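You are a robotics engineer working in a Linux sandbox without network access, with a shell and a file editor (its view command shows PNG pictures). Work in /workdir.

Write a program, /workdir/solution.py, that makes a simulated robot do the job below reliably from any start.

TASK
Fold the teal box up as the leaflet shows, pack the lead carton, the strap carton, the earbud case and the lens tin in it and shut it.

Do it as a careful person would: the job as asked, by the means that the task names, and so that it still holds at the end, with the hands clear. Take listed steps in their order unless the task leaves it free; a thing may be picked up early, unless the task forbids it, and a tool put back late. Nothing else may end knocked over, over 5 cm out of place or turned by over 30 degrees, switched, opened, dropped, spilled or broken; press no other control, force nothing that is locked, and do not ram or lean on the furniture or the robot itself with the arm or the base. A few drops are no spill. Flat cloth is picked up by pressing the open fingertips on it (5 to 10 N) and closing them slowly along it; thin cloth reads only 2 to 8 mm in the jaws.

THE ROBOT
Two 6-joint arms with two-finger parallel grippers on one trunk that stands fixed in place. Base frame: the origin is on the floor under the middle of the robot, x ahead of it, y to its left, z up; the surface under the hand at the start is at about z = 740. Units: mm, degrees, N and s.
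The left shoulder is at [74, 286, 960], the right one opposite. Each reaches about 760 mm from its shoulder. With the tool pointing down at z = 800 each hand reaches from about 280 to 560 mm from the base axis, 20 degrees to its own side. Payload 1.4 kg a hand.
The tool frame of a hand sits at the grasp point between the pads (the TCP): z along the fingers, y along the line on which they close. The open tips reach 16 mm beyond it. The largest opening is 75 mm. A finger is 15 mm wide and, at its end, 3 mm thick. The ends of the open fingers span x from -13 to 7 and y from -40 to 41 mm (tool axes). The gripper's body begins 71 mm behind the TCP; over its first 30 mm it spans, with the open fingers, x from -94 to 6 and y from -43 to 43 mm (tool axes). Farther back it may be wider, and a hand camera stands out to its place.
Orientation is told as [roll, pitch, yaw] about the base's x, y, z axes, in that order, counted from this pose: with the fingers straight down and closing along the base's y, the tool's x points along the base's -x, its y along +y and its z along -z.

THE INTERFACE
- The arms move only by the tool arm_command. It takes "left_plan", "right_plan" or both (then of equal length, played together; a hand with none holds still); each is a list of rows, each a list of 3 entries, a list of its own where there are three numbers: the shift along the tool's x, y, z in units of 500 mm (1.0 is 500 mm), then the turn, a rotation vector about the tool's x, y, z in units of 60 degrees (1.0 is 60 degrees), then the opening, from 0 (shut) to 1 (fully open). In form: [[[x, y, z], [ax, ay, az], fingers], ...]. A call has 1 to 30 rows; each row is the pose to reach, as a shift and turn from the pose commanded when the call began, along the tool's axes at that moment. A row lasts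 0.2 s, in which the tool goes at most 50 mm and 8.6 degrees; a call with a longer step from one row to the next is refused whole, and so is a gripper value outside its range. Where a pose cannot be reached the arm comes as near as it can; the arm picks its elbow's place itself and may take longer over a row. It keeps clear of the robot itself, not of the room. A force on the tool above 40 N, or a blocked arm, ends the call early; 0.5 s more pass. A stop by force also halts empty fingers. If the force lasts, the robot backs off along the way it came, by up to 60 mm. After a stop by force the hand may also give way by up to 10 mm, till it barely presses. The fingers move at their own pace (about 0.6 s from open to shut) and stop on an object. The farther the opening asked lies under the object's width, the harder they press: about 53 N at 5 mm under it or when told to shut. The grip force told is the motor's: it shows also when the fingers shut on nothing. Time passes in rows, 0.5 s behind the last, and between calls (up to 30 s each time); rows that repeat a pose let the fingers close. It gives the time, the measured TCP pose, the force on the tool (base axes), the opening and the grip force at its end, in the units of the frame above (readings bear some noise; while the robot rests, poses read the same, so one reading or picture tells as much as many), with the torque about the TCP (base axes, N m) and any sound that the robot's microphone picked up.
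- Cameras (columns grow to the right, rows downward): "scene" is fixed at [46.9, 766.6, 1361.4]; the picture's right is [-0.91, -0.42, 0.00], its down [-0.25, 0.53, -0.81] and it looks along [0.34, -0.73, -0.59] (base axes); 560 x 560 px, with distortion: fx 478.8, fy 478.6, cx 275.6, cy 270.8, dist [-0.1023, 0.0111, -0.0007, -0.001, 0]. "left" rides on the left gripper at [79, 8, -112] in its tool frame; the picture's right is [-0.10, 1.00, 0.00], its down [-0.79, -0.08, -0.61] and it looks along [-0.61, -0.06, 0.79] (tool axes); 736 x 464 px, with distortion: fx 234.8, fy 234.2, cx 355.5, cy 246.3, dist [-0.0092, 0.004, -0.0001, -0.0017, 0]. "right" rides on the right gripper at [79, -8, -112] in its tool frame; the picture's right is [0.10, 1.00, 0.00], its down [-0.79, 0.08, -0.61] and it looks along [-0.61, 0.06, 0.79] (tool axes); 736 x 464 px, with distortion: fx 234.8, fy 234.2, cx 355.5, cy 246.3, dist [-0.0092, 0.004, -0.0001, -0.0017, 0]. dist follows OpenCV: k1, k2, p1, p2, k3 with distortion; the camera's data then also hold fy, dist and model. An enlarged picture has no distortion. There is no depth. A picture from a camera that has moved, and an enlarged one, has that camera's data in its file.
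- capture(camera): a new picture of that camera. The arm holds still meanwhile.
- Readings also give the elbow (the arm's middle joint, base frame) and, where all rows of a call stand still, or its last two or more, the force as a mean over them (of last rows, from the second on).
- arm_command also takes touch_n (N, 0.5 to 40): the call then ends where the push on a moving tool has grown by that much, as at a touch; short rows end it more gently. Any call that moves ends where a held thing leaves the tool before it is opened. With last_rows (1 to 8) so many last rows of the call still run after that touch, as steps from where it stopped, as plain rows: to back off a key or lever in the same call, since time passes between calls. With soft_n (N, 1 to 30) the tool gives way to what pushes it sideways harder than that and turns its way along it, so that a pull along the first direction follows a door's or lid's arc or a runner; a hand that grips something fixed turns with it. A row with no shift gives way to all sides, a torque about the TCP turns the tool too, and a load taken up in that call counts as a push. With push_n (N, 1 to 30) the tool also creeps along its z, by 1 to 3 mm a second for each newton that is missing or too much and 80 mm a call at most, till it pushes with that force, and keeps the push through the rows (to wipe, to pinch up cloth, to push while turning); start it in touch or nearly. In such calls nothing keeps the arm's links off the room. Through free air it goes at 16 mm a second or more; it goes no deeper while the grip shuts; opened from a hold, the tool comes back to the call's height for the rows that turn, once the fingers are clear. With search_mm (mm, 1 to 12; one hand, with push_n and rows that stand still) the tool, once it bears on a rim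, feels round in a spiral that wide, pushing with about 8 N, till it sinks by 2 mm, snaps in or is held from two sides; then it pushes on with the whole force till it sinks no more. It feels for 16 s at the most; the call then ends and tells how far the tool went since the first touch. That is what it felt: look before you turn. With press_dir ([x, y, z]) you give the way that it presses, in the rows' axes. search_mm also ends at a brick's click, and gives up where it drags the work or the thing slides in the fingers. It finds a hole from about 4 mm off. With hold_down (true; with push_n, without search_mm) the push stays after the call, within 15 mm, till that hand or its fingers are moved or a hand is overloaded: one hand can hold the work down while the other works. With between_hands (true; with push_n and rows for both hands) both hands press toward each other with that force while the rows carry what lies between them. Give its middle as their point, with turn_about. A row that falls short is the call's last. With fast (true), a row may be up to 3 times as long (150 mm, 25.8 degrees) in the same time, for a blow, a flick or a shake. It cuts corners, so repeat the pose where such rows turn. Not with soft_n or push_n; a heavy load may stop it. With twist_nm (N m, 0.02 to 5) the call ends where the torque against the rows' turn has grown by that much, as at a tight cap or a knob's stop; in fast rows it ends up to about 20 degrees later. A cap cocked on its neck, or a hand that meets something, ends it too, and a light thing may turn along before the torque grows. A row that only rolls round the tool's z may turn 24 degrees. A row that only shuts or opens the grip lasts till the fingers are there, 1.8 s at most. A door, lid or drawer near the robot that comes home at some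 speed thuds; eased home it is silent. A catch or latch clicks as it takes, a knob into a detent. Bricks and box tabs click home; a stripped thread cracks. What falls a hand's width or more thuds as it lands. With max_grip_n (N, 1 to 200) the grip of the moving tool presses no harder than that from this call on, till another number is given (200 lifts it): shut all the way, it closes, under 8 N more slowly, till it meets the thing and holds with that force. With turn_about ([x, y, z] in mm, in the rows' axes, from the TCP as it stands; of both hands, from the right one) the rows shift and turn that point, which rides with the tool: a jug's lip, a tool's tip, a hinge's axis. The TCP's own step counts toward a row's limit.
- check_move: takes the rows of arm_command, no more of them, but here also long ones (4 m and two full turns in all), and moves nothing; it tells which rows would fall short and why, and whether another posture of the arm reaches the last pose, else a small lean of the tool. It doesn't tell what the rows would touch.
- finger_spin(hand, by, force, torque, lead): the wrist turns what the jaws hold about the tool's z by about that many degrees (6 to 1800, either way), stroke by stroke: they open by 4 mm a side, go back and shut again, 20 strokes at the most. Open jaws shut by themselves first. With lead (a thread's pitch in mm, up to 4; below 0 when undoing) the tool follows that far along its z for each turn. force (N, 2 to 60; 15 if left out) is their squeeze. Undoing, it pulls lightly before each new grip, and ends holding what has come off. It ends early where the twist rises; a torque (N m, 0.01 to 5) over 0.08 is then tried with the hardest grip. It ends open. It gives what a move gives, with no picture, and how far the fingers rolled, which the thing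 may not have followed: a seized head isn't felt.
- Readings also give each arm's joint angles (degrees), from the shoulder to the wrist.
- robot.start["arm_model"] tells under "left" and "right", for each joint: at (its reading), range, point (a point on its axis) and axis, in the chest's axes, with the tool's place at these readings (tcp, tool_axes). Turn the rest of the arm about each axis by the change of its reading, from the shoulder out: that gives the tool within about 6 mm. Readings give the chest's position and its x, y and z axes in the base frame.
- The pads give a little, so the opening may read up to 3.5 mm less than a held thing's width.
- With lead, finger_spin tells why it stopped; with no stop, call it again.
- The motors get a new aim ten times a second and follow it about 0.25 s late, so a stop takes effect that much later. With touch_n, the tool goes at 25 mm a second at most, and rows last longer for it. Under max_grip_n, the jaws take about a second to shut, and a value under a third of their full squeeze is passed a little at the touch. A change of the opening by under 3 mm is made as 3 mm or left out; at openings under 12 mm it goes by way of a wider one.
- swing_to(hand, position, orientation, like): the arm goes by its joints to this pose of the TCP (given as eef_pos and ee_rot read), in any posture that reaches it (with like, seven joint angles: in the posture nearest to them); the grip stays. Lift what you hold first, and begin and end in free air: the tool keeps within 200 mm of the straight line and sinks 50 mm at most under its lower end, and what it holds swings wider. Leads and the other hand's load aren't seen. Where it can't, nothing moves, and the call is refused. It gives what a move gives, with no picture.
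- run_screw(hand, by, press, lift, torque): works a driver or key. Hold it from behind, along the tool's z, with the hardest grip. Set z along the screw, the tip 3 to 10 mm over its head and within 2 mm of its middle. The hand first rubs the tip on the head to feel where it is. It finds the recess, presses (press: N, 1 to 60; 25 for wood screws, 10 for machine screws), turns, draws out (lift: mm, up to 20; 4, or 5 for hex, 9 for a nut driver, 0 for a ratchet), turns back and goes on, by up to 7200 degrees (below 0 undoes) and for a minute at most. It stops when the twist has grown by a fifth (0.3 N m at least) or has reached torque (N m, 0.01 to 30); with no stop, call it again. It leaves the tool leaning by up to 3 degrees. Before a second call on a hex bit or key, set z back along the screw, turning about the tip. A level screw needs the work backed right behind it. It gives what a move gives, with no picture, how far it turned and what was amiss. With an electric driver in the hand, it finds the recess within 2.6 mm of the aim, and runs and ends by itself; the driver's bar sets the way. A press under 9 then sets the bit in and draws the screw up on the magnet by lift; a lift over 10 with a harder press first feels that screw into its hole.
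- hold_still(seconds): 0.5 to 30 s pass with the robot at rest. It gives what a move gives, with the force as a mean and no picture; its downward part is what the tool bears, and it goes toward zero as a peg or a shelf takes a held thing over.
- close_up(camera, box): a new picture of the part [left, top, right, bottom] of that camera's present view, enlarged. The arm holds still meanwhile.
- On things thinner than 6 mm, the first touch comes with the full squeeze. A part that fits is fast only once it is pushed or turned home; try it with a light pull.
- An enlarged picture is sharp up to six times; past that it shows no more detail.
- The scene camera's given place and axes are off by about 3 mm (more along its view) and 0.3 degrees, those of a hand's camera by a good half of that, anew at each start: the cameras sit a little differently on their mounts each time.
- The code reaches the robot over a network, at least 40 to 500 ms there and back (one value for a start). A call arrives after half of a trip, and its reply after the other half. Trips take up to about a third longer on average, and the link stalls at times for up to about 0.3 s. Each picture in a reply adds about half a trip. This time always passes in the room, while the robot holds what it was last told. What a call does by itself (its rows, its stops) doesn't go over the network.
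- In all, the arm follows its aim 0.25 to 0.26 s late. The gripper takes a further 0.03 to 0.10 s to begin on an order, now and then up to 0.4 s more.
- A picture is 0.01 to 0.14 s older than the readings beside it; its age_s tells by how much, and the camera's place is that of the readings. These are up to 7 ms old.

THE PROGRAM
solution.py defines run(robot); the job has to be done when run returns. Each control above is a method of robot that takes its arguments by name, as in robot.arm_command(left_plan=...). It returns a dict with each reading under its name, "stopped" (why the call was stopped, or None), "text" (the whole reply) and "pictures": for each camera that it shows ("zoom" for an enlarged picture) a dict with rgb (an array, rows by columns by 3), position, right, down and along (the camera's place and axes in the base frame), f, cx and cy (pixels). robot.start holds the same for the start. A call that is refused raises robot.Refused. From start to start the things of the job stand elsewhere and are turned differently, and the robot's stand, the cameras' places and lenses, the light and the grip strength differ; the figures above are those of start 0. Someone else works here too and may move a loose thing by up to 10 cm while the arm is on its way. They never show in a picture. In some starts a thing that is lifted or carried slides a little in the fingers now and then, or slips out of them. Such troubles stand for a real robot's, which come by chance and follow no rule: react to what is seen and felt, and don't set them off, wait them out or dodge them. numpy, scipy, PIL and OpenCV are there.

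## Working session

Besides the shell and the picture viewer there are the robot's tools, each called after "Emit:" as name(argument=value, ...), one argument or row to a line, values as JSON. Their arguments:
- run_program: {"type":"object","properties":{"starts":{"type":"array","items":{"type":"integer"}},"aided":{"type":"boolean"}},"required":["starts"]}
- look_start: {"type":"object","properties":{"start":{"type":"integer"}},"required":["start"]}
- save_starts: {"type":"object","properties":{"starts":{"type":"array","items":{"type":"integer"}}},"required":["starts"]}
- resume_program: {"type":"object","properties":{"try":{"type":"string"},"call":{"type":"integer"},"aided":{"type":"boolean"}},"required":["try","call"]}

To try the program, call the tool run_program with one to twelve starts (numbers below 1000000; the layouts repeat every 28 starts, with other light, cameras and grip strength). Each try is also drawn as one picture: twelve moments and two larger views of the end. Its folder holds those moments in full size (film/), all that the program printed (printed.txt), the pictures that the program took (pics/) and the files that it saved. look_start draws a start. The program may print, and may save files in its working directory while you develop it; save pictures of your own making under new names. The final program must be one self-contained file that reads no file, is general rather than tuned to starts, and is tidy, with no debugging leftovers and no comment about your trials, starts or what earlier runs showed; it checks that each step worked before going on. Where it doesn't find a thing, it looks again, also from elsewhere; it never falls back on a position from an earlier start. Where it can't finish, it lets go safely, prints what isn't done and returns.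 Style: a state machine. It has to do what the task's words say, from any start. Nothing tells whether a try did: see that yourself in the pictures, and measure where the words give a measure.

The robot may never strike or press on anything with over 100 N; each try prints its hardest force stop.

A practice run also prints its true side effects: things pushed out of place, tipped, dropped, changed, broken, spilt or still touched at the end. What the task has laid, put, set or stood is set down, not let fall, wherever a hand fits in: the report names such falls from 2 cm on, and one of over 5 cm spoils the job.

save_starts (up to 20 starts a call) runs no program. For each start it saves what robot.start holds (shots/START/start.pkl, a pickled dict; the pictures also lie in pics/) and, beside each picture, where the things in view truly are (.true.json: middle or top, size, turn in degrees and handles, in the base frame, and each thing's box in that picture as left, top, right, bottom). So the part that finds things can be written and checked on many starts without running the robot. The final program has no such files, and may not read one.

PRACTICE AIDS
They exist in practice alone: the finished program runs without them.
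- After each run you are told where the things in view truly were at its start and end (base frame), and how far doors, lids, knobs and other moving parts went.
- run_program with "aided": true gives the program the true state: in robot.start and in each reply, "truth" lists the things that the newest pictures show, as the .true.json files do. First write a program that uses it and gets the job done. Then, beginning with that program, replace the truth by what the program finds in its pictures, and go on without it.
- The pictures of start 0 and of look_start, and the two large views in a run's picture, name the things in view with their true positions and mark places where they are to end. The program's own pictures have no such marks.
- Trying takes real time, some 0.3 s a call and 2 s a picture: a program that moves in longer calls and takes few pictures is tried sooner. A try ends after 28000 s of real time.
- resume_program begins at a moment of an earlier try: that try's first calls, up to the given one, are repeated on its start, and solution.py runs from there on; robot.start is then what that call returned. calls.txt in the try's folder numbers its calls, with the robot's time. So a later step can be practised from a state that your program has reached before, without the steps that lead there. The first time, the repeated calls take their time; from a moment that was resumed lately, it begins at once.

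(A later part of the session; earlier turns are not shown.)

Emit:
run_program(
  starts=[108,109,110,111,112,113,114,115,116,117,118,119],
)

```text
start 108: the program ran to its end; ended at 2449 s after 858 calls; force stops 0; side effects: none; picture: runs/131_start108/film.png
truly, at the start (base frame, mm): teal box middle [366.0, 320.0, 741.0], turned 29.0 degrees; lead carton middle [277.0, 42.0, 750.0], turned 108.0 degrees; teal box inside top [365.0, 322.0, 743.0], turned 29.0 degrees; strap carton middle [373.0, 11.0, 748.0], turned -166.0 degrees; earbud case middle [499.0, 28.0, 750.0], turned -11.0 degrees; lens tin middle [347.0, -156.0, 749.0], turned -60.0 degrees; teal box back wall middle [316.0, 411.0, 741.0], turned to -0.0 degrees (shut 90.0, open 0.0); teal box left side middle [258.0, 261.0, 741.0], turned to 0.0 degrees (shut 90.0, open 0.0); teal box right side middle [474.0, 379.0, 741.0], turned to 0.0 degrees (shut 90.0, open 0.0); teal box front wall middle [415.0, 230.0, 741.0], turned to -0.0 degrees (shut 90.0, open 0.0); teal box left back ear middle [209.0, 351.0, 741.0], turned to 0.0 degrees (shut 90.0, open 0.0); teal box right back ear middle [425.0, 469.0, 741.0], turned to 0.0 degrees (shut 90.0, open 0.0); teal box wall top middle [430.0, 203.0, 741.0], turned to -0.0 degrees (shut 90.0, open 0.0); teal box lid middle [269.0, 497.0, 741.0], turned to -0.0 degrees (shut 90.0, open 0.0); teal box left front ear middle [307.0, 171.0, 741.0], turned to -0.0 degrees (shut 90.0, open 0.0); teal box right front ear middle [523.0, 289.0, 741.0], turned to -0.0 degrees (shut 90.0, open 0.0)
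truly, at the end (base frame, mm): teal box middle [437.0, -49.0, 741.0], turned -1.0 degrees; lead carton middle [480.0, -76.0, 753.0], turned -1.0 degrees; teal box inside top [437.0, -47.0, 743.0], turned -1.0 degrees; strap carton middle [390.0, -77.0, 751.0], turned 180.0 degrees; earbud case middle [400.0, -20.0, 753.0], turned -1.0 degrees; lens tin middle [484.0, -15.0, 752.0], turned 98.0 degrees
truly, parts that move: teal box back wall turns from 90 (shut) to 0 (open) degrees: -0 at the start, -1.3 to 90.5 on the way, 87.8 at the end; teal box left side turns from 90 (shut) to 0 (open) degrees: 0 at the start, 0 to 148.5 on the way, 89.7 at the end; teal box right side turns from 90 (shut) to 0 (open) degrees: 0 at the start, 0 to 145.6 on the way, 89.7 at the end; teal box front wall turns from 90 (shut) to 0 (open) degrees: -0 at the start, -1.5 to 90.6 on the way, 89.5 at the end; teal box left back ear turns from 90 (shut) to 0 (open) degrees: 0 at the start, -28.2 to 150.9 on the way, 89.5 at the end; teal box right back ear turns from 90 (shut) to 0 (open) degrees: 0 at the start, -21.1 to 151.3 on the way, 89.5 at the end; teal box wall top turns from 90 (shut) to 0 (open) degrees: -0 at the start, -0.2 to 88.5 on the way, 85.7 at the end; teal box lid turns from 90 (shut) to 0 (open) degrees: -0 at the start, -0.7 to 94.9 on the way, 94.9 at the end
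The box is folded, packed and shut.

start 109: the program ran to its end; ended at 2365 s after 872 calls; force stops 0; side effects: none; picture: runs/131_start109/film.png
truly, at the start (base frame, mm): teal box middle [491.0, 51.0, 741.0], turned 2.0 degrees; lead carton middle [540.0, -238.0, 750.0], turned -154.0 degrees; teal box inside top [491.0, 53.0, 743.0], turned 2.0 degrees; strap carton middle [730.0, -163.0, 748.0], turned -172.0 degrees; earbud case middle [435.0, -252.0, 750.0], turned -78.0 degrees; lens tin middle [680.0, -246.0, 749.0], turned -39.0 degrees; teal box left side middle [368.0, 47.0, 741.0], turned to 0.0 degrees (shut 90.0, open 0.0); teal box left back ear middle [364.0, 150.0, 741.0], turned to 0.0 degrees (shut 90.0, open 0.0); teal box left front ear middle [371.0, -55.0, 741.0], turned to -0.0 degrees (shut 90.0, open 0.0); teal box left lid wing middle [372.0, 252.0, 741.0], turned to 0.0 degrees (shut 90.0, open 0.0); teal box back wall middle [487.0, 154.0, 741.0], turned to -0.0 degrees (shut 90.0, open 0.0); teal box inner wall middle [496.0, -112.0, 741.0], turned to -0.0 degrees (shut 90.0, open 0.0); teal box front wall middle [494.0, -52.0, 741.0], turned to -0.0 degrees (shut 90.0, open 0.0); teal box lid middle [484.0, 252.0, 741.0], turned to 0.0 degrees (shut 90.0, open 0.0); teal box wall top middle [495.0, -82.0, 741.0], turned to -0.0 degrees (shut 90.0, open 0.0); teal box right side middle [614.0, 55.0, 741.0], turned to 0.0 degrees (shut 90.0, open 0.0)
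truly, at the end (base frame, mm): teal box middle [435.0, -37.0, 741.0], turned 0.0 degrees; lead carton middle [482.0, -64.0, 753.0], turned -180.0 degrees; teal box inside top [435.0, -35.0, 743.0], turned 0.0 degrees; strap carton middle [396.0, -67.0, 751.0], turned -180.0 degrees; earbud case middle [395.0, -8.0, 753.0], turned 177.0 degrees
truly, parts that move: teal box left side turns from 90 (shut) to 0 (open) degrees: 0 at the start, 0 to 152.4 on the way, 89.8 at the end; teal box left back ear turns from 90 (shut) to 0 (open) degrees: 0 at the start, -42.2 to 150.2 on the way, 89.5 at the end; teal box left front ear turns from 90 (shut) to 0 (open) degrees: -0 at the start, -41.9 to 151.6 on the way, 89.6 at the end; teal box left lid wing turns from 90 (shut) to 0 (open) degrees: 0 at the start, 0 to 151.1 on the way, 88.6 at the end; teal box back wall turns from 90 (shut) to 0 (open) degrees: -0 at the start, -2.3 to 90.5 on the way, 87.7 at the end; teal box inner wall turns from 90 (shut) to 0 (open) degrees: -0 at the start, -0 to 124.9 on the way, 93.8 at the end; teal box front wall turns from 90 (shut) to 0 (open) degrees: -0 at the start, -2.4 to 90.6 on the way, 89.5 at the end; teal box lid turns from 90 (shut) to 0 (open) degrees: 0 at the start, -0.9 to 94.9 on the way, 94.9 at the end
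The box is folded, packed and shut.

start 110: the program ran to its end; ended at 2250 s after 807 calls; force stops 0; side effects: none; picture: runs/131_start110/film.png
truly, at the start (base frame, mm): teal box middle [451.0, 101.0, 741.0], turned 1.0 degrees; lead carton middle [348.0, -240.0, 750.0], turned 31.0 degrees; teal box inside top [451.0, 102.0, 743.0], turned 1.0 degrees; strap carton middle [307.0, -84.0, 748.0], turned 18.0 degrees; earbud case middle [502.0, -375.0, 750.0], turned 60.0 degrees; lens tin middle [497.0, -198.0, 749.0], turned 52.0 degrees; teal box left front ear middle [331.0, -5.0, 741.0], turned to -0.0 degrees (shut 90.0, open 0.0); teal box left side middle [328.0, 98.0, 741.0], turned to 0.0 degrees (shut 90.0, open 0.0); teal box front wall middle [454.0, -3.0, 741.0], turned to -0.0 degrees (shut 90.0, open 0.0); teal box left back ear middle [326.0, 200.0, 741.0], turned to 0.0 degrees (shut 90.0, open 0.0); teal box wall top middle [455.0, -32.0, 741.0], turned to -0.0 degrees (shut 90.0, open 0.0); teal box inner wall middle [455.0, -62.0, 741.0], turned to -0.0 degrees (shut 90.0, open 0.0); teal box back wall middle [449.0, 204.0, 741.0], turned to -0.0 degrees (shut 90.0, open 0.0); yellow lead middle [337.0, -535.0, 742.0]; teal box left lid wing middle [334.0, 302.0, 741.0], turned to 0.0 degrees (shut 90.0, open 0.0); small yellow plug middle [457.0, -511.0, 744.0], turned -90.0 degrees
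truly, at the end (base frame, mm): teal box middle [425.0, -45.0, 741.0], turned 2.0 degrees; lead carton middle [468.0, -70.0, 753.0], turned 2.0 degrees; teal box inside top [424.0, -44.0, 743.0], turned 2.0 degrees; strap carton middle [387.0, -78.0, 751.0], turned 2.0 degrees; earbud case middle [386.0, -19.0, 753.0], turned -176.0 degrees; lens tin middle [465.0, -12.0, 752.0], turned -119.0 degrees
truly, parts that move: teal box left front ear turns from 90 (shut) to 0 (open) degrees: -0 at the start, -35.9 to 150.9 on the way, 89.6 at the end; teal box left side turns from 90 (shut) to 0 (open) degrees: 0 at the start, 0 to 150.7 on the way, 89.8 at the end; teal box front wall turns from 90 (shut) to 0 (open) degrees: -0 at the start, -2.3 to 90.6 on the way, 89.5 at the end; teal box left back ear turns from 90 (shut) to 0 (open) degrees: 0 at the start, -36.2 to 151 on the way, 89.5 at the end; teal box wall top turns from 90 (shut) to 0 (open) degrees: -0 at the start, -0.2 to 88.2 on the way, 85.8 at the end; teal box inner wall turns from 90 (shut) to 0 (open) degrees: -0 at the start, -0 to 123.3 on the way, 93.4 at the end; teal box back wall turns from 90 (shut) to 0 (open) degrees: -0 at the start, -1.1 to 90.5 on the way, 87.7 at the end; teal box left lid wing turns from 90 (shut) to 0 (open) degrees: 0 at the start, 0 to 150.9 on the way, 88.6 at the end
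The box is folded, packed and shut.

start 111: the program ran to its end; ended at 2634 s after 977 calls; force stops 0; side effects: none; picture: runs/131_start111/film.png
truly, at the start (base frame, mm): teal box middle [482.0, 164.0, 741.0], turned 12.0 degrees; lead carton middle [419.0, -257.0, 750.0], turned -150.0 degrees; teal box inside top [482.0, 166.0, 743.0], turned 12.0 degrees; strap carton middle [392.0, -153.0, 748.0], turned -25.0 degrees; earbud case middle [418.0, -351.0, 750.0], turned 172.0 degrees; lens tin middle [536.0, -148.0, 749.0], turned 54.0 degrees; teal box left side middle [362.0, 138.0, 741.0], turned to 0.0 degrees (shut 90.0, open 0.0); teal box left front ear middle [384.0, 38.0, 741.0], turned to -0.0 degrees (shut 90.0, open 0.0); teal box left back ear middle [340.0, 238.0, 741.0], turned to 0.0 degrees (shut 90.0, open 0.0); teal box front wall middle [504.0, 63.0, 741.0], turned to -0.0 degrees (shut 90.0, open 0.0); teal box back wall middle [460.0, 265.0, 741.0], turned to -0.0 degrees (shut 90.0, open 0.0); teal box wall top middle [510.0, 34.0, 741.0], turned to -0.0 degrees (shut 90.0, open 0.0); teal box left lid wing middle [329.0, 340.0, 741.0], turned to 0.0 degrees (shut 90.0, open 0.0); teal box inner wall middle [516.0, 5.0, 741.0], turned to -0.0 degrees (shut 90.0, open 0.0); teal box lid middle [440.0, 361.0, 741.0], turned to 0.0 degrees (shut 90.0, open 0.0); yellow lead middle [387.0, -485.0, 742.0]
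truly, at the end (base frame, mm): teal box middle [427.0, -39.0, 741.0], turned 0.0 degrees; lead carton middle [468.0, -63.0, 753.0], turned 180.0 degrees; teal box inside top [427.0, -37.0, 743.0], turned 0.0 degrees; strap carton middle [385.0, -66.0, 751.0], turned 0.0 degrees; earbud case middle [383.0, -11.0, 753.0], turned -178.0 degrees; lens tin middle [475.0, -1.0, 752.0], turned -132.0 degrees
truly, parts that move: teal box left side turns from 90 (shut) to 0 (open) degrees: 0 at the start, 0 to 149.6 on the way, 89.8 at the end; teal box left front ear turns from 90 (shut) to 0 (open) degrees: -0 at the start, -31.9 to 151.6 on the way, 89.6 at the end; teal box left back ear turns from 90 (shut) to 0 (open) degrees: 0 at the start, -32.3 to 149.1 on the way, 89.5 at the end; teal box front wall turns from 90 (shut) to 0 (open) degrees: -0 at the start, -1.7 to 90.6 on the way, 89.5 at the end; teal box back wall turns from 90 (shut) to 0 (open) degrees: -0 at the start, -1.8 to 90.5 on the way, 87.7 at the end; teal box wall top turns from 90 (shut) to 0 (open) degrees: -0 at the start, -0.2 to 88.2 on the way, 85.4 at the end; teal box left lid wing turns from 90 (shut) to 0 (open) degrees: 0 at the start, 0 to 150.3 on the way, 88.4 at the end; teal box inner wall turns from 90 (shut) to 0 (open) degrees: -0 at the start, -0.6 to 123 on the way, 93.9 at the end
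The box is folded, packed and shut.

start 112: the program ran to its end; ended at 2284 s after 865 calls; force stops 0; side effects: none; picture: runs/131_start112/film.png
truly, at the start (base frame, mm): teal box middle [411.0, 96.0, 741.0], turned 8.0 degrees; lead carton middle [417.0, -174.0, 750.0], turned 153.0 degrees; teal box inside top [411.0, 98.0, 743.0], turned 8.0 degrees; strap carton middle [302.0, -185.0, 748.0], turned 4.0 degrees; earbud case middle [382.0, -249.0, 750.0], turned 7.0 degrees; lens tin middle [555.0, -209.0, 749.0], turned -145.0 degrees; teal box left side middle [289.0, 79.0, 741.0], turned to 0.0 degrees (shut 90.0, open 0.0); teal box left front ear middle [303.0, -22.0, 741.0], turned to -0.0 degrees (shut 90.0, open 0.0); teal box left back ear middle [275.0, 181.0, 741.0], turned to 0.0 degrees (shut 90.0, open 0.0); teal box inner wall middle [434.0, -65.0, 741.0], turned to -0.0 degrees (shut 90.0, open 0.0); teal box front wall middle [425.0, -6.0, 741.0], turned to -0.0 degrees (shut 90.0, open 0.0); teal box wall top middle [429.0, -36.0, 741.0], turned to -0.0 degrees (shut 90.0, open 0.0); teal box back wall middle [397.0, 199.0, 741.0], turned to -0.0 degrees (shut 90.0, open 0.0); teal box left lid wing middle [271.0, 283.0, 741.0], turned to 0.0 degrees (shut 90.0, open 0.0); teal box lid middle [383.0, 296.0, 741.0], turned to 0.0 degrees (shut 90.0, open 0.0); teal box right side middle [533.0, 113.0, 741.0], turned to 0.0 degrees (shut 90.0, open 0.0)
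truly, at the end (base frame, mm): teal box middle [434.0, -41.0, 741.0], turned 1.0 degrees; lead carton middle [477.0, -65.0, 753.0], turned -179.0 degrees; teal box inside top [434.0, -39.0, 743.0], turned 1.0 degrees; strap carton middle [388.0, -70.0, 751.0], turned 1.0 degrees; earbud case middle [387.0, -12.0, 753.0], turned -2.0 degrees; lens tin middle [477.0, -6.0, 752.0], turned -75.0 degrees
truly, parts that move: teal box left side turns from 90 (shut) to 0 (open) degrees: 0 at the start, 0 to 151.6 on the way, 89.8 at the end; teal box left front ear turns from 90 (shut) to 0 (open) degrees: -0 at the start, -39.3 to 151.2 on the way, 89.6 at the end; teal box left back ear turns from 90 (shut) to 0 (open) degrees: 0 at the start, -39.6 to 151 on the way, 89.5 at the end; teal box inner wall turns from 90 (shut) to 0 (open) degrees: -0 at the start, -0 to 124 on the way, 93.1 at the end; teal box front wall turns from 90 (shut) to 0 (open) degrees: -0 at the start, -2.7 to 90.6 on the way, 89.5 at the end; teal box wall top turns from 90 (shut) to 0 (open) degrees: -0 at the start, -0.2 to 88.4 on the way, 86.1 at the end; teal box back wall turns from 90 (shut) to 0 (open) degrees: -0 at the start, -1.4 to 90.5 on the way, 87.8 at the end; teal box left lid wing turns from 90 (shut) to 0 (open) degrees: 0 at the start, 0 to 152.1 on the way, 88.8 at the end
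The box is folded, packed and shut.

start 113: the program ran to its end; ended at 2218 s after 790 calls; force stops 0; side effects: none; picture: runs/131_start113/film.png
truly, at the start (base frame, mm): teal box middle [479.0, 168.0, 742.0], turned 34.0 degrees; lead carton middle [446.0, -254.0, 750.0], turned -37.0 degrees; teal box inside top [478.0, 170.0, 743.0], turned 34.0 degrees; strap carton middle [332.0, -99.0, 748.0], turned 152.0 degrees; earbud case middle [475.0, -332.0, 750.0], turned 178.0 degrees; lens tin middle [476.0, -134.0, 749.0], turned 157.0 degrees; teal box left side middle [376.0, 100.0, 742.0], turned to -0.0 degrees (shut 90.0, open 0.0); teal box left back ear middle [319.0, 185.0, 742.0], turned to -0.0 degrees (shut 90.0, open 0.0); teal box left front ear middle [434.0, 15.0, 742.0], turned to -0.0 degrees (shut 90.0, open 0.0); yellow lead middle [387.0, -485.0, 742.0]; teal box left lid wing middle [271.0, 275.0, 741.0], turned to 0.0 degrees (shut 90.0, open 0.0); teal box back wall middle [421.0, 254.0, 742.0], turned to -0.1 degrees (shut 90.0, open 0.0); teal box front wall middle [536.0, 82.0, 742.0], turned to 0.0 degrees (shut 90.0, open 0.0); teal box wall top middle [553.0, 58.0, 742.0], turned to -0.0 degrees (shut 90.0, open 0.0); teal box lid middle [366.0, 335.0, 741.0], turned to 0.1 degrees (shut 90.0, open 0.0); teal box inner wall middle [569.0, 33.0, 742.0], turned to 0.0 degrees (shut 90.0, open 0.0)
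truly, at the end (base frame, mm): teal box middle [421.0, -54.0, 741.0], turned -1.0 degrees; lead carton middle [459.0, -80.0, 753.0], turned 0.0 degrees; teal box inside top [421.0, -52.0, 743.0], turned -1.0 degrees; strap carton middle [377.0, -84.0, 751.0], turned 179.0 degrees; earbud case middle [381.0, -26.0, 753.0], turned 179.0 degrees; lens tin middle [461.0, -23.0, 752.0], turned -57.0 degrees
truly, parts that move: teal box left side turns from 90 (shut) to 0 (open) degrees: -0 at the start, -0 to 159.2 on the way, 90.2 at the end; teal box left back ear turns from 90 (shut) to 0 (open) degrees: -0 at the start, -71.5 to 151.4 on the way, 89.5 at the end; teal box left front ear turns from 90 (shut) to 0 (open) degrees: -0 at the start, -71.1 to 151.4 on the way, 89.6 at the end; teal box left lid wing turns from 90 (shut) to 0 (open) degrees: 0 at the start, 0 to 150.3 on the way, 88.1 at the end; teal box back wall turns from 90 (shut) to 0 (open) degrees: -0.1 at the start, -6.6 to 90.5 on the way, 87.7 at the end; teal box front wall turns from 90 (shut) to 0 (open) degrees: 0 at the start, -2.2 to 90.6 on the way, 89.5 at the end; teal box wall top turns from 90 (shut) to 0 (open) degrees: -0 at the start, -0.2 to 88.2 on the way, 85.2 at the end; teal box lid turns from 90 (shut) to 0 (open) degrees: 0.1 at the start, -0.7 to 94.9 on the way, 94.9 at the end
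The box is folded, packed and shut.

start 114: the program ran to its end; ended at 2572 s after 885 calls; force stops 0; side effects: none; picture: runs/131_start114/film.png
truly, at the start (base frame, mm): teal box middle [443.0, 135.0, 741.0], turned 21.0 degrees; lead carton middle [640.0, -77.0, 750.0], turned 171.0 degrees; teal box inside top [442.0, 136.0, 743.0], turned 21.0 degrees; strap carton middle [488.0, -340.0, 748.0], turned 154.0 degrees; earbud case middle [401.0, -159.0, 750.0], turned -165.0 degrees; lens tin middle [538.0, -107.0, 749.0], turned 85.0 degrees; teal box left side middle [328.0, 90.0, 741.0], turned to 0.0 degrees (shut 90.0, open 0.0); teal box left back ear middle [291.0, 185.0, 741.0], turned to 0.0 degrees (shut 90.0, open 0.0); teal box left front ear middle [365.0, -6.0, 741.0], turned to -0.0 degrees (shut 90.0, open 0.0); teal box back wall middle [405.0, 231.0, 741.0], turned to -0.0 degrees (shut 90.0, open 0.0); teal box front wall middle [480.0, 39.0, 741.0], turned to -0.0 degrees (shut 90.0, open 0.0); teal box left lid wing middle [264.0, 284.0, 741.0], turned to 0.0 degrees (shut 90.0, open 0.0); teal box wall top middle [491.0, 11.0, 741.0], turned to -0.0 degrees (shut 90.0, open 0.0); teal box lid middle [369.0, 322.0, 741.0], turned to -0.0 degrees (shut 90.0, open 0.0); teal box inner wall middle [502.0, -17.0, 741.0], turned to -0.0 degrees (shut 90.0, open 0.0); teal box right side middle [557.0, 180.0, 741.0], turned to 0.0 degrees (shut 90.0, open 0.0)
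truly, at the end (base frame, mm): teal box middle [428.0, -42.0, 741.0], turned -1.0 degrees; lead carton middle [475.0, -69.0, 753.0], turned 179.0 degrees; teal box inside top [428.0, -40.0, 743.0], turned -1.0 degrees; strap carton middle [390.0, -70.0, 751.0], turned 180.0 degrees; earbud case middle [385.0, -10.0, 753.0], turned 179.0 degrees; lens tin middle [473.0, -7.0, 752.0], turned -159.0 degrees
truly, parts that move: teal box left side turns from 90 (shut) to 0 (open) degrees: 0 at the start, 0 to 149.4 on the way, 89.7 at the end; teal box left back ear turns from 90 (shut) to 0 (open) degrees: 0 at the start, -31.8 to 150.8 on the way, 89.5 at the end; teal box left front ear turns from 90 (shut) to 0 (open) degrees: -0 at the start, -31.4 to 151.1 on the way, 89.6 at the end; teal box back wall turns from 90 (shut) to 0 (open) degrees: -0 at the start, -1.1 to 90.5 on the way, 87.8 at the end; teal box front wall turns from 90 (shut) to 0 (open) degrees: -0 at the start, -1.3 to 90.6 on the way, 89.5 at the end; teal box left lid wing turns from 90 (shut) to 0 (open) degrees: 0 at the start, 0 to 150.5 on the way, 88.6 at the end; teal box wall top turns from 90 (shut) to 0 (open) degrees: -0 at the start, -0.2 to 88.5 on the way, 86.8 at the end; teal box lid turns from 90 (shut) to 0 (open) degrees: -0 at the start, -0.9 to 94.9 on the way, 94.9 at the end
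Trouble in 'fold the near side wall': the earbud case is no longer where it was.
The box is folded, packed and shut.

start 115: the program ran to its end; ended at 2538 s after 932 calls; force stops 1, the hardest at 40 N; side effects: none; picture: runs/131_start115/film.png
truly, at the start (base frame, mm): teal box middle [432.0, 239.0, 741.0], turned 16.0 degrees; lead carton middle [380.0, -137.0, 750.0], turned -63.0 degrees; teal box inside top [431.0, 241.0, 743.0], turned 16.0 degrees; strap carton middle [336.0, -39.0, 748.0], turned 165.0 degrees; earbud case middle [280.0, 82.0, 750.0], turned 9.0 degrees; lens tin middle [660.0, -38.0, 749.0], turned -95.0 degrees; teal box left side middle [313.0, 205.0, 741.0], turned to 0.0 degrees (shut 90.0, open 0.0); teal box left front ear middle [341.0, 107.0, 741.0], turned to -0.0 degrees (shut 90.0, open 0.0); yellow lead middle [387.0, -335.0, 742.0]; teal box left back ear middle [285.0, 304.0, 741.0], turned to 0.0 degrees (shut 90.0, open 0.0); teal box front wall middle [460.0, 140.0, 741.0], turned to -0.0 degrees (shut 90.0, open 0.0); teal box wall top middle [468.0, 111.0, 741.0], turned to -0.0 degrees (shut 90.0, open 0.0); small red plug middle [507.0, -421.0, 744.0], turned -90.0 degrees; teal box back wall middle [403.0, 338.0, 741.0], turned to -0.0 degrees (shut 90.0, open 0.0); teal box inner wall middle [476.0, 83.0, 741.0], turned to -0.0 degrees (shut 90.0, open 0.0); large yellow plug middle [508.0, -359.0, 744.0], turned -90.0 degrees
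truly, at the end (base frame, mm): teal box middle [419.0, -47.0, 741.0], turned 0.0 degrees; lead carton middle [462.0, -74.0, 753.0], turned 180.0 degrees; teal box inside top [419.0, -46.0, 743.0], turned 0.0 degrees; strap carton middle [374.0, -79.0, 751.0], turned 180.0 degrees; earbud case middle [382.0, -21.0, 753.0], turned 0.0 degrees; lens tin middle [461.0, -15.0, 752.0], turned 60.0 degrees
truly, parts that move: teal box left side turns from 90 (shut) to 0 (open) degrees: 0 at the start, 0 to 150.6 on the way, 89.7 at the end; teal box left front ear turns from 90 (shut) to 0 (open) degrees: -0 at the start, -35.5 to 150.8 on the way, 89.6 at the end; teal box left back ear turns from 90 (shut) to 0 (open) degrees: 0 at the start, -35.8 to 150.2 on the way, 89.5 at the end; teal box front wall turns from 90 (shut) to 0 (open) degrees: -0 at the start, -1.3 to 90.6 on the way, 89.5 at the end; teal box wall top turns from 90 (shut) to 0 (open) degrees: -0 at the start, -0.2 to 88.5 on the way, 85.9 at the end; teal box back wall turns from 90 (shut) to 0 (open) degrees: -0 at the start, -1.2 to 90.5 on the way, 87.7 at the end; teal box inner wall turns from 90 (shut) to 0 (open) degrees: -0 at the start, -0.1 to 127.1 on the way, 93.3 at the end; teal box right front ear turns from 90 (shut) to 0 (open) degrees: -0 at the start, -28.6 to 151.9 on the way, 89.6 at the end
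Trouble in 'fold the near side wall': a move ended early: right hand out of reach, approached as far as the arm can: row 5 (row 5: the arm would meet the robot's body; short by 5.0 mm and 0.0 degrees).
Trouble in 'fold the near side wall': a move ended early: stopped in row 3 (left hand): the force on the tool passed its limit at 40 N (the readings are from after the stop); the commanded pose is now the measured one.
The box is folded, packed and shut.

start 116: the program ran to its end; ended at 2503 s after 879 calls; force stops 0; side effects: none; picture: runs/131_start116/film.png
truly, at the start (base frame, mm): teal box middle [455.0, 130.0, 741.0], turned 7.0 degrees; lead carton middle [529.0, -162.0, 750.0], turned -53.0 degrees; teal box inside top [455.0, 132.0, 743.0], turned 7.0 degrees; strap carton middle [489.0, -53.0, 751.0], turned -91.0 degrees; earbud case middle [391.0, -218.0, 750.0], turned -175.0 degrees; lens tin middle [615.0, -84.0, 749.0], turned 29.0 degrees; teal box left side middle [333.0, 114.0, 741.0], turned to 0.0 degrees (shut 90.0, open 0.0); teal box left front ear middle [346.0, 13.0, 741.0], turned to -0.0 degrees (shut 90.0, open 0.0); teal box left back ear middle [320.0, 216.0, 741.0], turned to 0.0 degrees (shut 90.0, open 0.0); teal box front wall middle [468.0, 28.0, 741.0], turned to -0.0 degrees (shut 90.0, open 0.0); teal box inner wall middle [476.0, -31.0, 741.0], turned to 0.0 degrees (shut 90.0, open 0.0); teal box back wall middle [442.0, 232.0, 741.0], turned to 0.0 degrees (shut 90.0, open 0.0); teal box wall top middle [472.0, -2.0, 741.0], turned to -0.0 degrees (shut 90.0, open 0.0); teal box left lid wing middle [318.0, 319.0, 741.0], turned to 0.0 degrees (shut 90.0, open 0.0); yellow lead middle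 [437.0, -435.0, 742.0]; teal box lid middle [429.0, 330.0, 741.0], turned to 0.0 degrees (shut 90.0, open 0.0)
truly, at the end (base frame, mm): teal box middle [410.0, -39.0, 741.0], turned -1.0 degrees; lead carton middle [455.0, -67.0, 753.0], turned 180.0 degrees; teal box inside top [410.0, -37.0, 743.0], turned -1.0 degrees; strap carton middle [370.0, -68.0, 751.0], turned 180.0 degrees; earbud case middle [367.0, -12.0, 753.0], turned 180.0 degrees; lens tin middle [455.0, -5.0, 752.0], turned -153.0 degrees
truly, parts that move: teal box left side turns from 90 (shut) to 0 (open) degrees: 0 at the start, 0 to 153.5 on the way, 89.8 at the end; teal box left front ear turns from 90 (shut) to 0 (open) degrees: -0 at the start, -45.9 to 151.1 on the way, 89.6 at the end; teal box left back ear turns from 90 (shut) to 0 (open) degrees: 0 at the start, -46.2 to 151 on the way, 89.5 at the end; teal box front wall turns from 90 (shut) to 0 (open) degrees: -0 at the start, -5.7 to 90.6 on the way, 89.5 at the end; teal box inner wall turns from 90 (shut) to 0 (open) degrees: 0 at the start, -0.1 to 135.9 on the way, 94.4 at the end; teal box back wall turns from 90 (shut) to 0 (open) degrees: 0 at the start, -4.9 to 90.5 on the way, 87.7 at the end; teal box wall top turns from 90 (shut) to 0 (open) degrees: -0 at the start, -1.1 to 88.6 on the way, 84.8 at the end; teal box left lid wing turns from 90 (shut) to 0 (open) degrees: 0 at the start, 0 to 151.7 on the way, 88.4 at the end
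The box is folded, packed and shut.

start 117: the program ran to its end; ended at 2821 s after 1045 calls; force stops 0; side effects: none; picture: runs/131_start117/film.png
truly, at the start (base frame, mm): teal box middle [412.0, 183.0, 742.0], turned -2.0 degrees; lead carton middle [335.0, -237.0, 750.0], turned 164.0 degrees; teal box inside top [412.0, 184.0, 743.0], turned -2.0 degrees; strap carton middle [438.0, -128.0, 748.0], turned 73.0 degrees; earbud case middle [516.0, -91.0, 750.0], turned -104.0 degrees; lens tin middle [583.0, -99.0, 749.0], turned 95.0 degrees; teal box left front ear middle [286.0, 83.0, 742.0], turned to -0.0 degrees (shut 90.0, open 0.0); teal box left side middle [288.0, 186.0, 742.0], turned to -0.0 degrees (shut 90.0, open 0.0); teal box front wall middle [409.0, 79.0, 742.0], turned to 0.0 degrees (shut 90.0, open 0.0); teal box inner wall middle [407.0, 20.0, 742.0], turned to 0.0 degrees (shut 90.0, open 0.0); teal box wall top middle [408.0, 49.0, 742.0], turned to -0.0 degrees (shut 90.0, open 0.0); teal box left back ear middle [291.0, 288.0, 742.0], turned to -0.0 degrees (shut 90.0, open 0.0); yellow lead middle [387.0, -385.0, 742.0]; teal box back wall middle [414.0, 286.0, 742.0], turned to -0.1 degrees (shut 90.0, open 0.0); small yellow plug middle [507.0, -361.0, 744.0], turned -90.0 degrees; teal box right front ear middle [532.0, 77.0, 742.0], turned to -0.0 degrees (shut 90.0, open 0.0)
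truly, at the end (base frame, mm): teal box middle [425.0, -62.0, 741.0], turned -5.0 degrees; lead carton middle [460.0, -99.0, 753.0], turned 174.0 degrees; teal box inside top [425.0, -60.0, 743.0], turned -5.0 degrees; strap carton middle [380.0, -95.0, 751.0], turned -6.0 degrees; earbud case middle [389.0, -37.0, 753.0], turned 176.0 degrees; lens tin middle [476.0, -38.0, 752.0], turned 148.0 degrees
truly, parts that move: teal box left front ear turns from 90 (shut) to 0 (open) degrees: -0 at the start, -38 to 151 on the way, 89.6 at the end; teal box left side turns from 90 (shut) to 0 (open) degrees: -0 at the start, -0 to 151.2 on the way, 89.7 at the end; teal box front wall turns from 90 (shut) to 0 (open) degrees: 0 at the start, -1.3 to 90.6 on the way, 89.5 at the end; teal box inner wall turns from 90 (shut) to 0 (open) degrees: 0 at the start, 0 to 130 on the way, 93.2 at the end; teal box wall top turns from 90 (shut) to 0 (open) degrees: -0 at the start, -0.2 to 88.8 on the way, 86 at the end; teal box left back ear turns from 90 (shut) to 0 (open) degrees: -0 at the start, -38.3 to 151.1 on the way, 89.5 at the end; teal box back wall turns from 90 (shut) to 0 (open) degrees: -0.1 at the start, -2.3 to 90.5 on the way, 87.8 at the end; teal box right front ear turns from 90 (shut) to 0 (open) degrees: -0 at the start, -33.6 to 152 on the way, 89.6 at the end
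Trouble in 'shut the lid': the lid does not come to the right height.
The box is folded, packed and shut.

start 118: the program ran to its end; ended at 2243 s after 816 calls; force stops 0; side effects: none; picture: runs/131_start118/film.png
truly, at the start (base frame, mm): teal box middle [526.0, 80.0, 741.0], turned 18.0 degrees; lead carton middle [549.0, -358.0, 750.0], turned 5.0 degrees; teal box inside top [525.0, 82.0, 743.0], turned 18.0 degrees; strap carton middle [432.0, -142.0, 748.0], turned -178.0 degrees; earbud case middle [495.0, -218.0, 750.0], turned 13.0 degrees; lens tin middle [621.0, -219.0, 749.0], turned 92.0 degrees; teal box left back ear middle [378.0, 140.0, 741.0], turned to 0.0 degrees (shut 90.0, open 0.0); teal box left side middle [409.0, 42.0, 741.0], turned to 0.0 degrees (shut 90.0, open 0.0); teal box left lid wing middle [357.0, 241.0, 741.0], turned to 0.0 degrees (shut 90.0, open 0.0); teal box left front ear middle [440.0, -55.0, 741.0], turned to -0.0 degrees (shut 90.0, open 0.0); teal box back wall middle [494.0, 178.0, 741.0], turned to -0.0 degrees (shut 90.0, open 0.0); teal box lid middle [465.0, 272.0, 741.0], turned to 0.0 degrees (shut 90.0, open 0.0); teal box front wall middle [557.0, -18.0, 741.0], turned to -0.0 degrees (shut 90.0, open 0.0); teal box inner wall middle [576.0, -75.0, 741.0], turned to -0.0 degrees (shut 90.0, open 0.0); teal box wall top middle [567.0, -47.0, 741.0], turned to -0.0 degrees (shut 90.0, open 0.0); yellow lead middle [487.0, -535.0, 742.0]
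truly, at the end (base frame, mm): teal box middle [425.0, -38.0, 741.0], turned 0.0 degrees; lead carton middle [469.0, -64.0, 753.0], turned 0.0 degrees; teal box inside top [425.0, -36.0, 743.0], turned 0.0 degrees; strap carton middle [382.0, -69.0, 751.0], turned -179.0 degrees; earbud case middle [387.0, -11.0, 753.0], turned -1.0 degrees
truly, parts that move: teal box left back ear turns from 90 (shut) to 0 (open) degrees: 0 at the start, -42.2 to 151 on the way, 89.5 at the end; teal box left side turns from 90 (shut) to 0 (open) degrees: 0 at the start, 0 to 152.4 on the way, 89.8 at the end; teal box left lid wing turns from 90 (shut) to 0 (open) degrees: 0 at the start, 0 to 150.5 on the way, 88.6 at the end; teal box left front ear turns from 90 (shut) to 0 (open) degrees: -0 at the start, -41.9 to 151.4 on the way, 89.6 at the end; teal box back wall turns from 90 (shut) to 0 (open) degrees: -0 at the start, -1.5 to 90.5 on the way, 87.8 at the end; teal box lid turns from 90 (shut) to 0 (open) degrees: 0 at the start, -0.6 to 94.9 on the way, 94.9 at the end; teal box front wall turns from 90 (shut) to 0 (open) degrees: -0 at the start, -2 to 90.6 on the way, 89.5 at the end; teal box inner wall turns from 90 (shut) to 0 (open) degrees: -0 at the start, -0 to 132.3 on the way, 94 at the end
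The box is folded, packed and shut.

start 119: the program ran to its end; ended at 524 s after 275 calls; force stops 0; side effects: none; picture: runs/131_start119/film.png
truly, at the start (base frame, mm): teal box middle [505.0, 202.0, 742.0], turned -168.0 degrees; lead carton middle [400.0, -324.0, 750.0], turned 105.0 degrees; teal box inside top [505.0, 200.0, 743.0], turned -168.0 degrees; strap carton middle [344.0, -96.0, 748.0], turned 17.0 degrees; earbud case middle [523.0, -173.0, 750.0], turned 165.0 degrees; lens tin middle [412.0, -215.0, 749.0], turned 24.0 degrees; yellow lead middle [387.0, -485.0, 742.0]; teal box right back ear middle [405.0, 77.0, 742.0], turned to -0.0 degrees (shut 90.0, open 0.0); teal box right side middle [384.0, 177.0, 742.0], turned to -0.0 degrees (shut 90.0, open 0.0); large yellow plug middle [508.0, -509.0, 744.0], turned -90.0 degrees; small red plug middle [507.0, -571.0, 744.0], turned -90.0 degrees; small yellow plug middle [507.0, -461.0, 744.0], turned -90.0 degrees; teal box right lid wing middle [436.0, -21.0, 741.0], turned to -0.0 degrees (shut 90.0, open 0.0); teal box right front ear middle [364.0, 278.0, 742.0], turned to -0.0 degrees (shut 90.0, open 0.0); teal box back wall middle [526.0, 101.0, 742.0], turned to -0.1 degrees (shut 90.0, open 0.0); pocket power bank middle [623.0, -515.0, 771.0], turned -90.0 degrees
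truly, at the end (base frame, mm): teal box middle [505.0, 202.0, 742.0], turned -168.0 degrees; lead carton middle [400.0, -324.0, 750.0], turned 105.0 degrees; teal box inside top [505.0, 200.0, 743.0], turned -168.0 degrees; strap carton middle [344.0, -96.0, 748.0], turned 17.0 degrees; earbud case middle [523.0, -173.0, 750.0], turned 165.0 degrees; lens tin middle [412.0, -215.0, 749.0], turned 24.0 degrees
truly, parts that move: teal box right back ear turns from 90 (shut) to 0 (open) degrees: -0 at the start, -0 to -0 on the way, -0 at the end; teal box right side turns from 90 (shut) to 0 (open) degrees: -0 at the start, -0 to -0 on the way, -0 at the end; teal box right lid wing turns from 90 (shut) to 0 (open) degrees: -0 at the start, -0 to -0 on the way, -0 at the end; teal box right front ear turns from 90 (shut) to 0 (open) degrees: -0 at the start, -0 to -0 on the way, -0 at the end; teal box back wall turns from 90 (shut) to 0 (open) degrees: -0.1 at the start, -0.1 to -0.1 on the way, -0.1 at the end; teal box lid turns from 90 (shut) to 0 (open) degrees: 0.1 at the start, 0.1 to 0.1 on the way, 0.1 at the end; teal box lid flap turns from 90 (shut) to 0 (open) degrees: -0 at the start, -0 to -0 on the way, -0 at the end; teal box left lid wing turns from 90 (shut) to 0 (open) degrees: -0 at the start, -0 to -0 on the way, -0 at the end
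Trouble in 'find the box': the pictures of the blank do not agree.
Trouble in 'find the box': the pictures of the blank do not agree.
Trouble in 'find the box': the pictures of the blank do not agree.
Trouble in 'find the box': the pictures of the blank do not agree.
Trouble in 'find the box': the pictures of the blank do not agree.
Trouble in 'find the box': the pictures of the blank do not agree.
Trouble in 'find the box': the pictures of the blank do not agree.
Trouble in 'find the box': the pictures of the blank do not agree.
Not done: find the box, turn the box round, fold the near side wall, fold the far side wall, turn the near back ear in, turn the far back ear in, turn the near front ear in, turn the far front ear in, fold the front wall, lock the front wall, crease the back wall, raise the back wall, fold the near wing, fold the far wing, fold the flap, pack the things, shut the lid.
```

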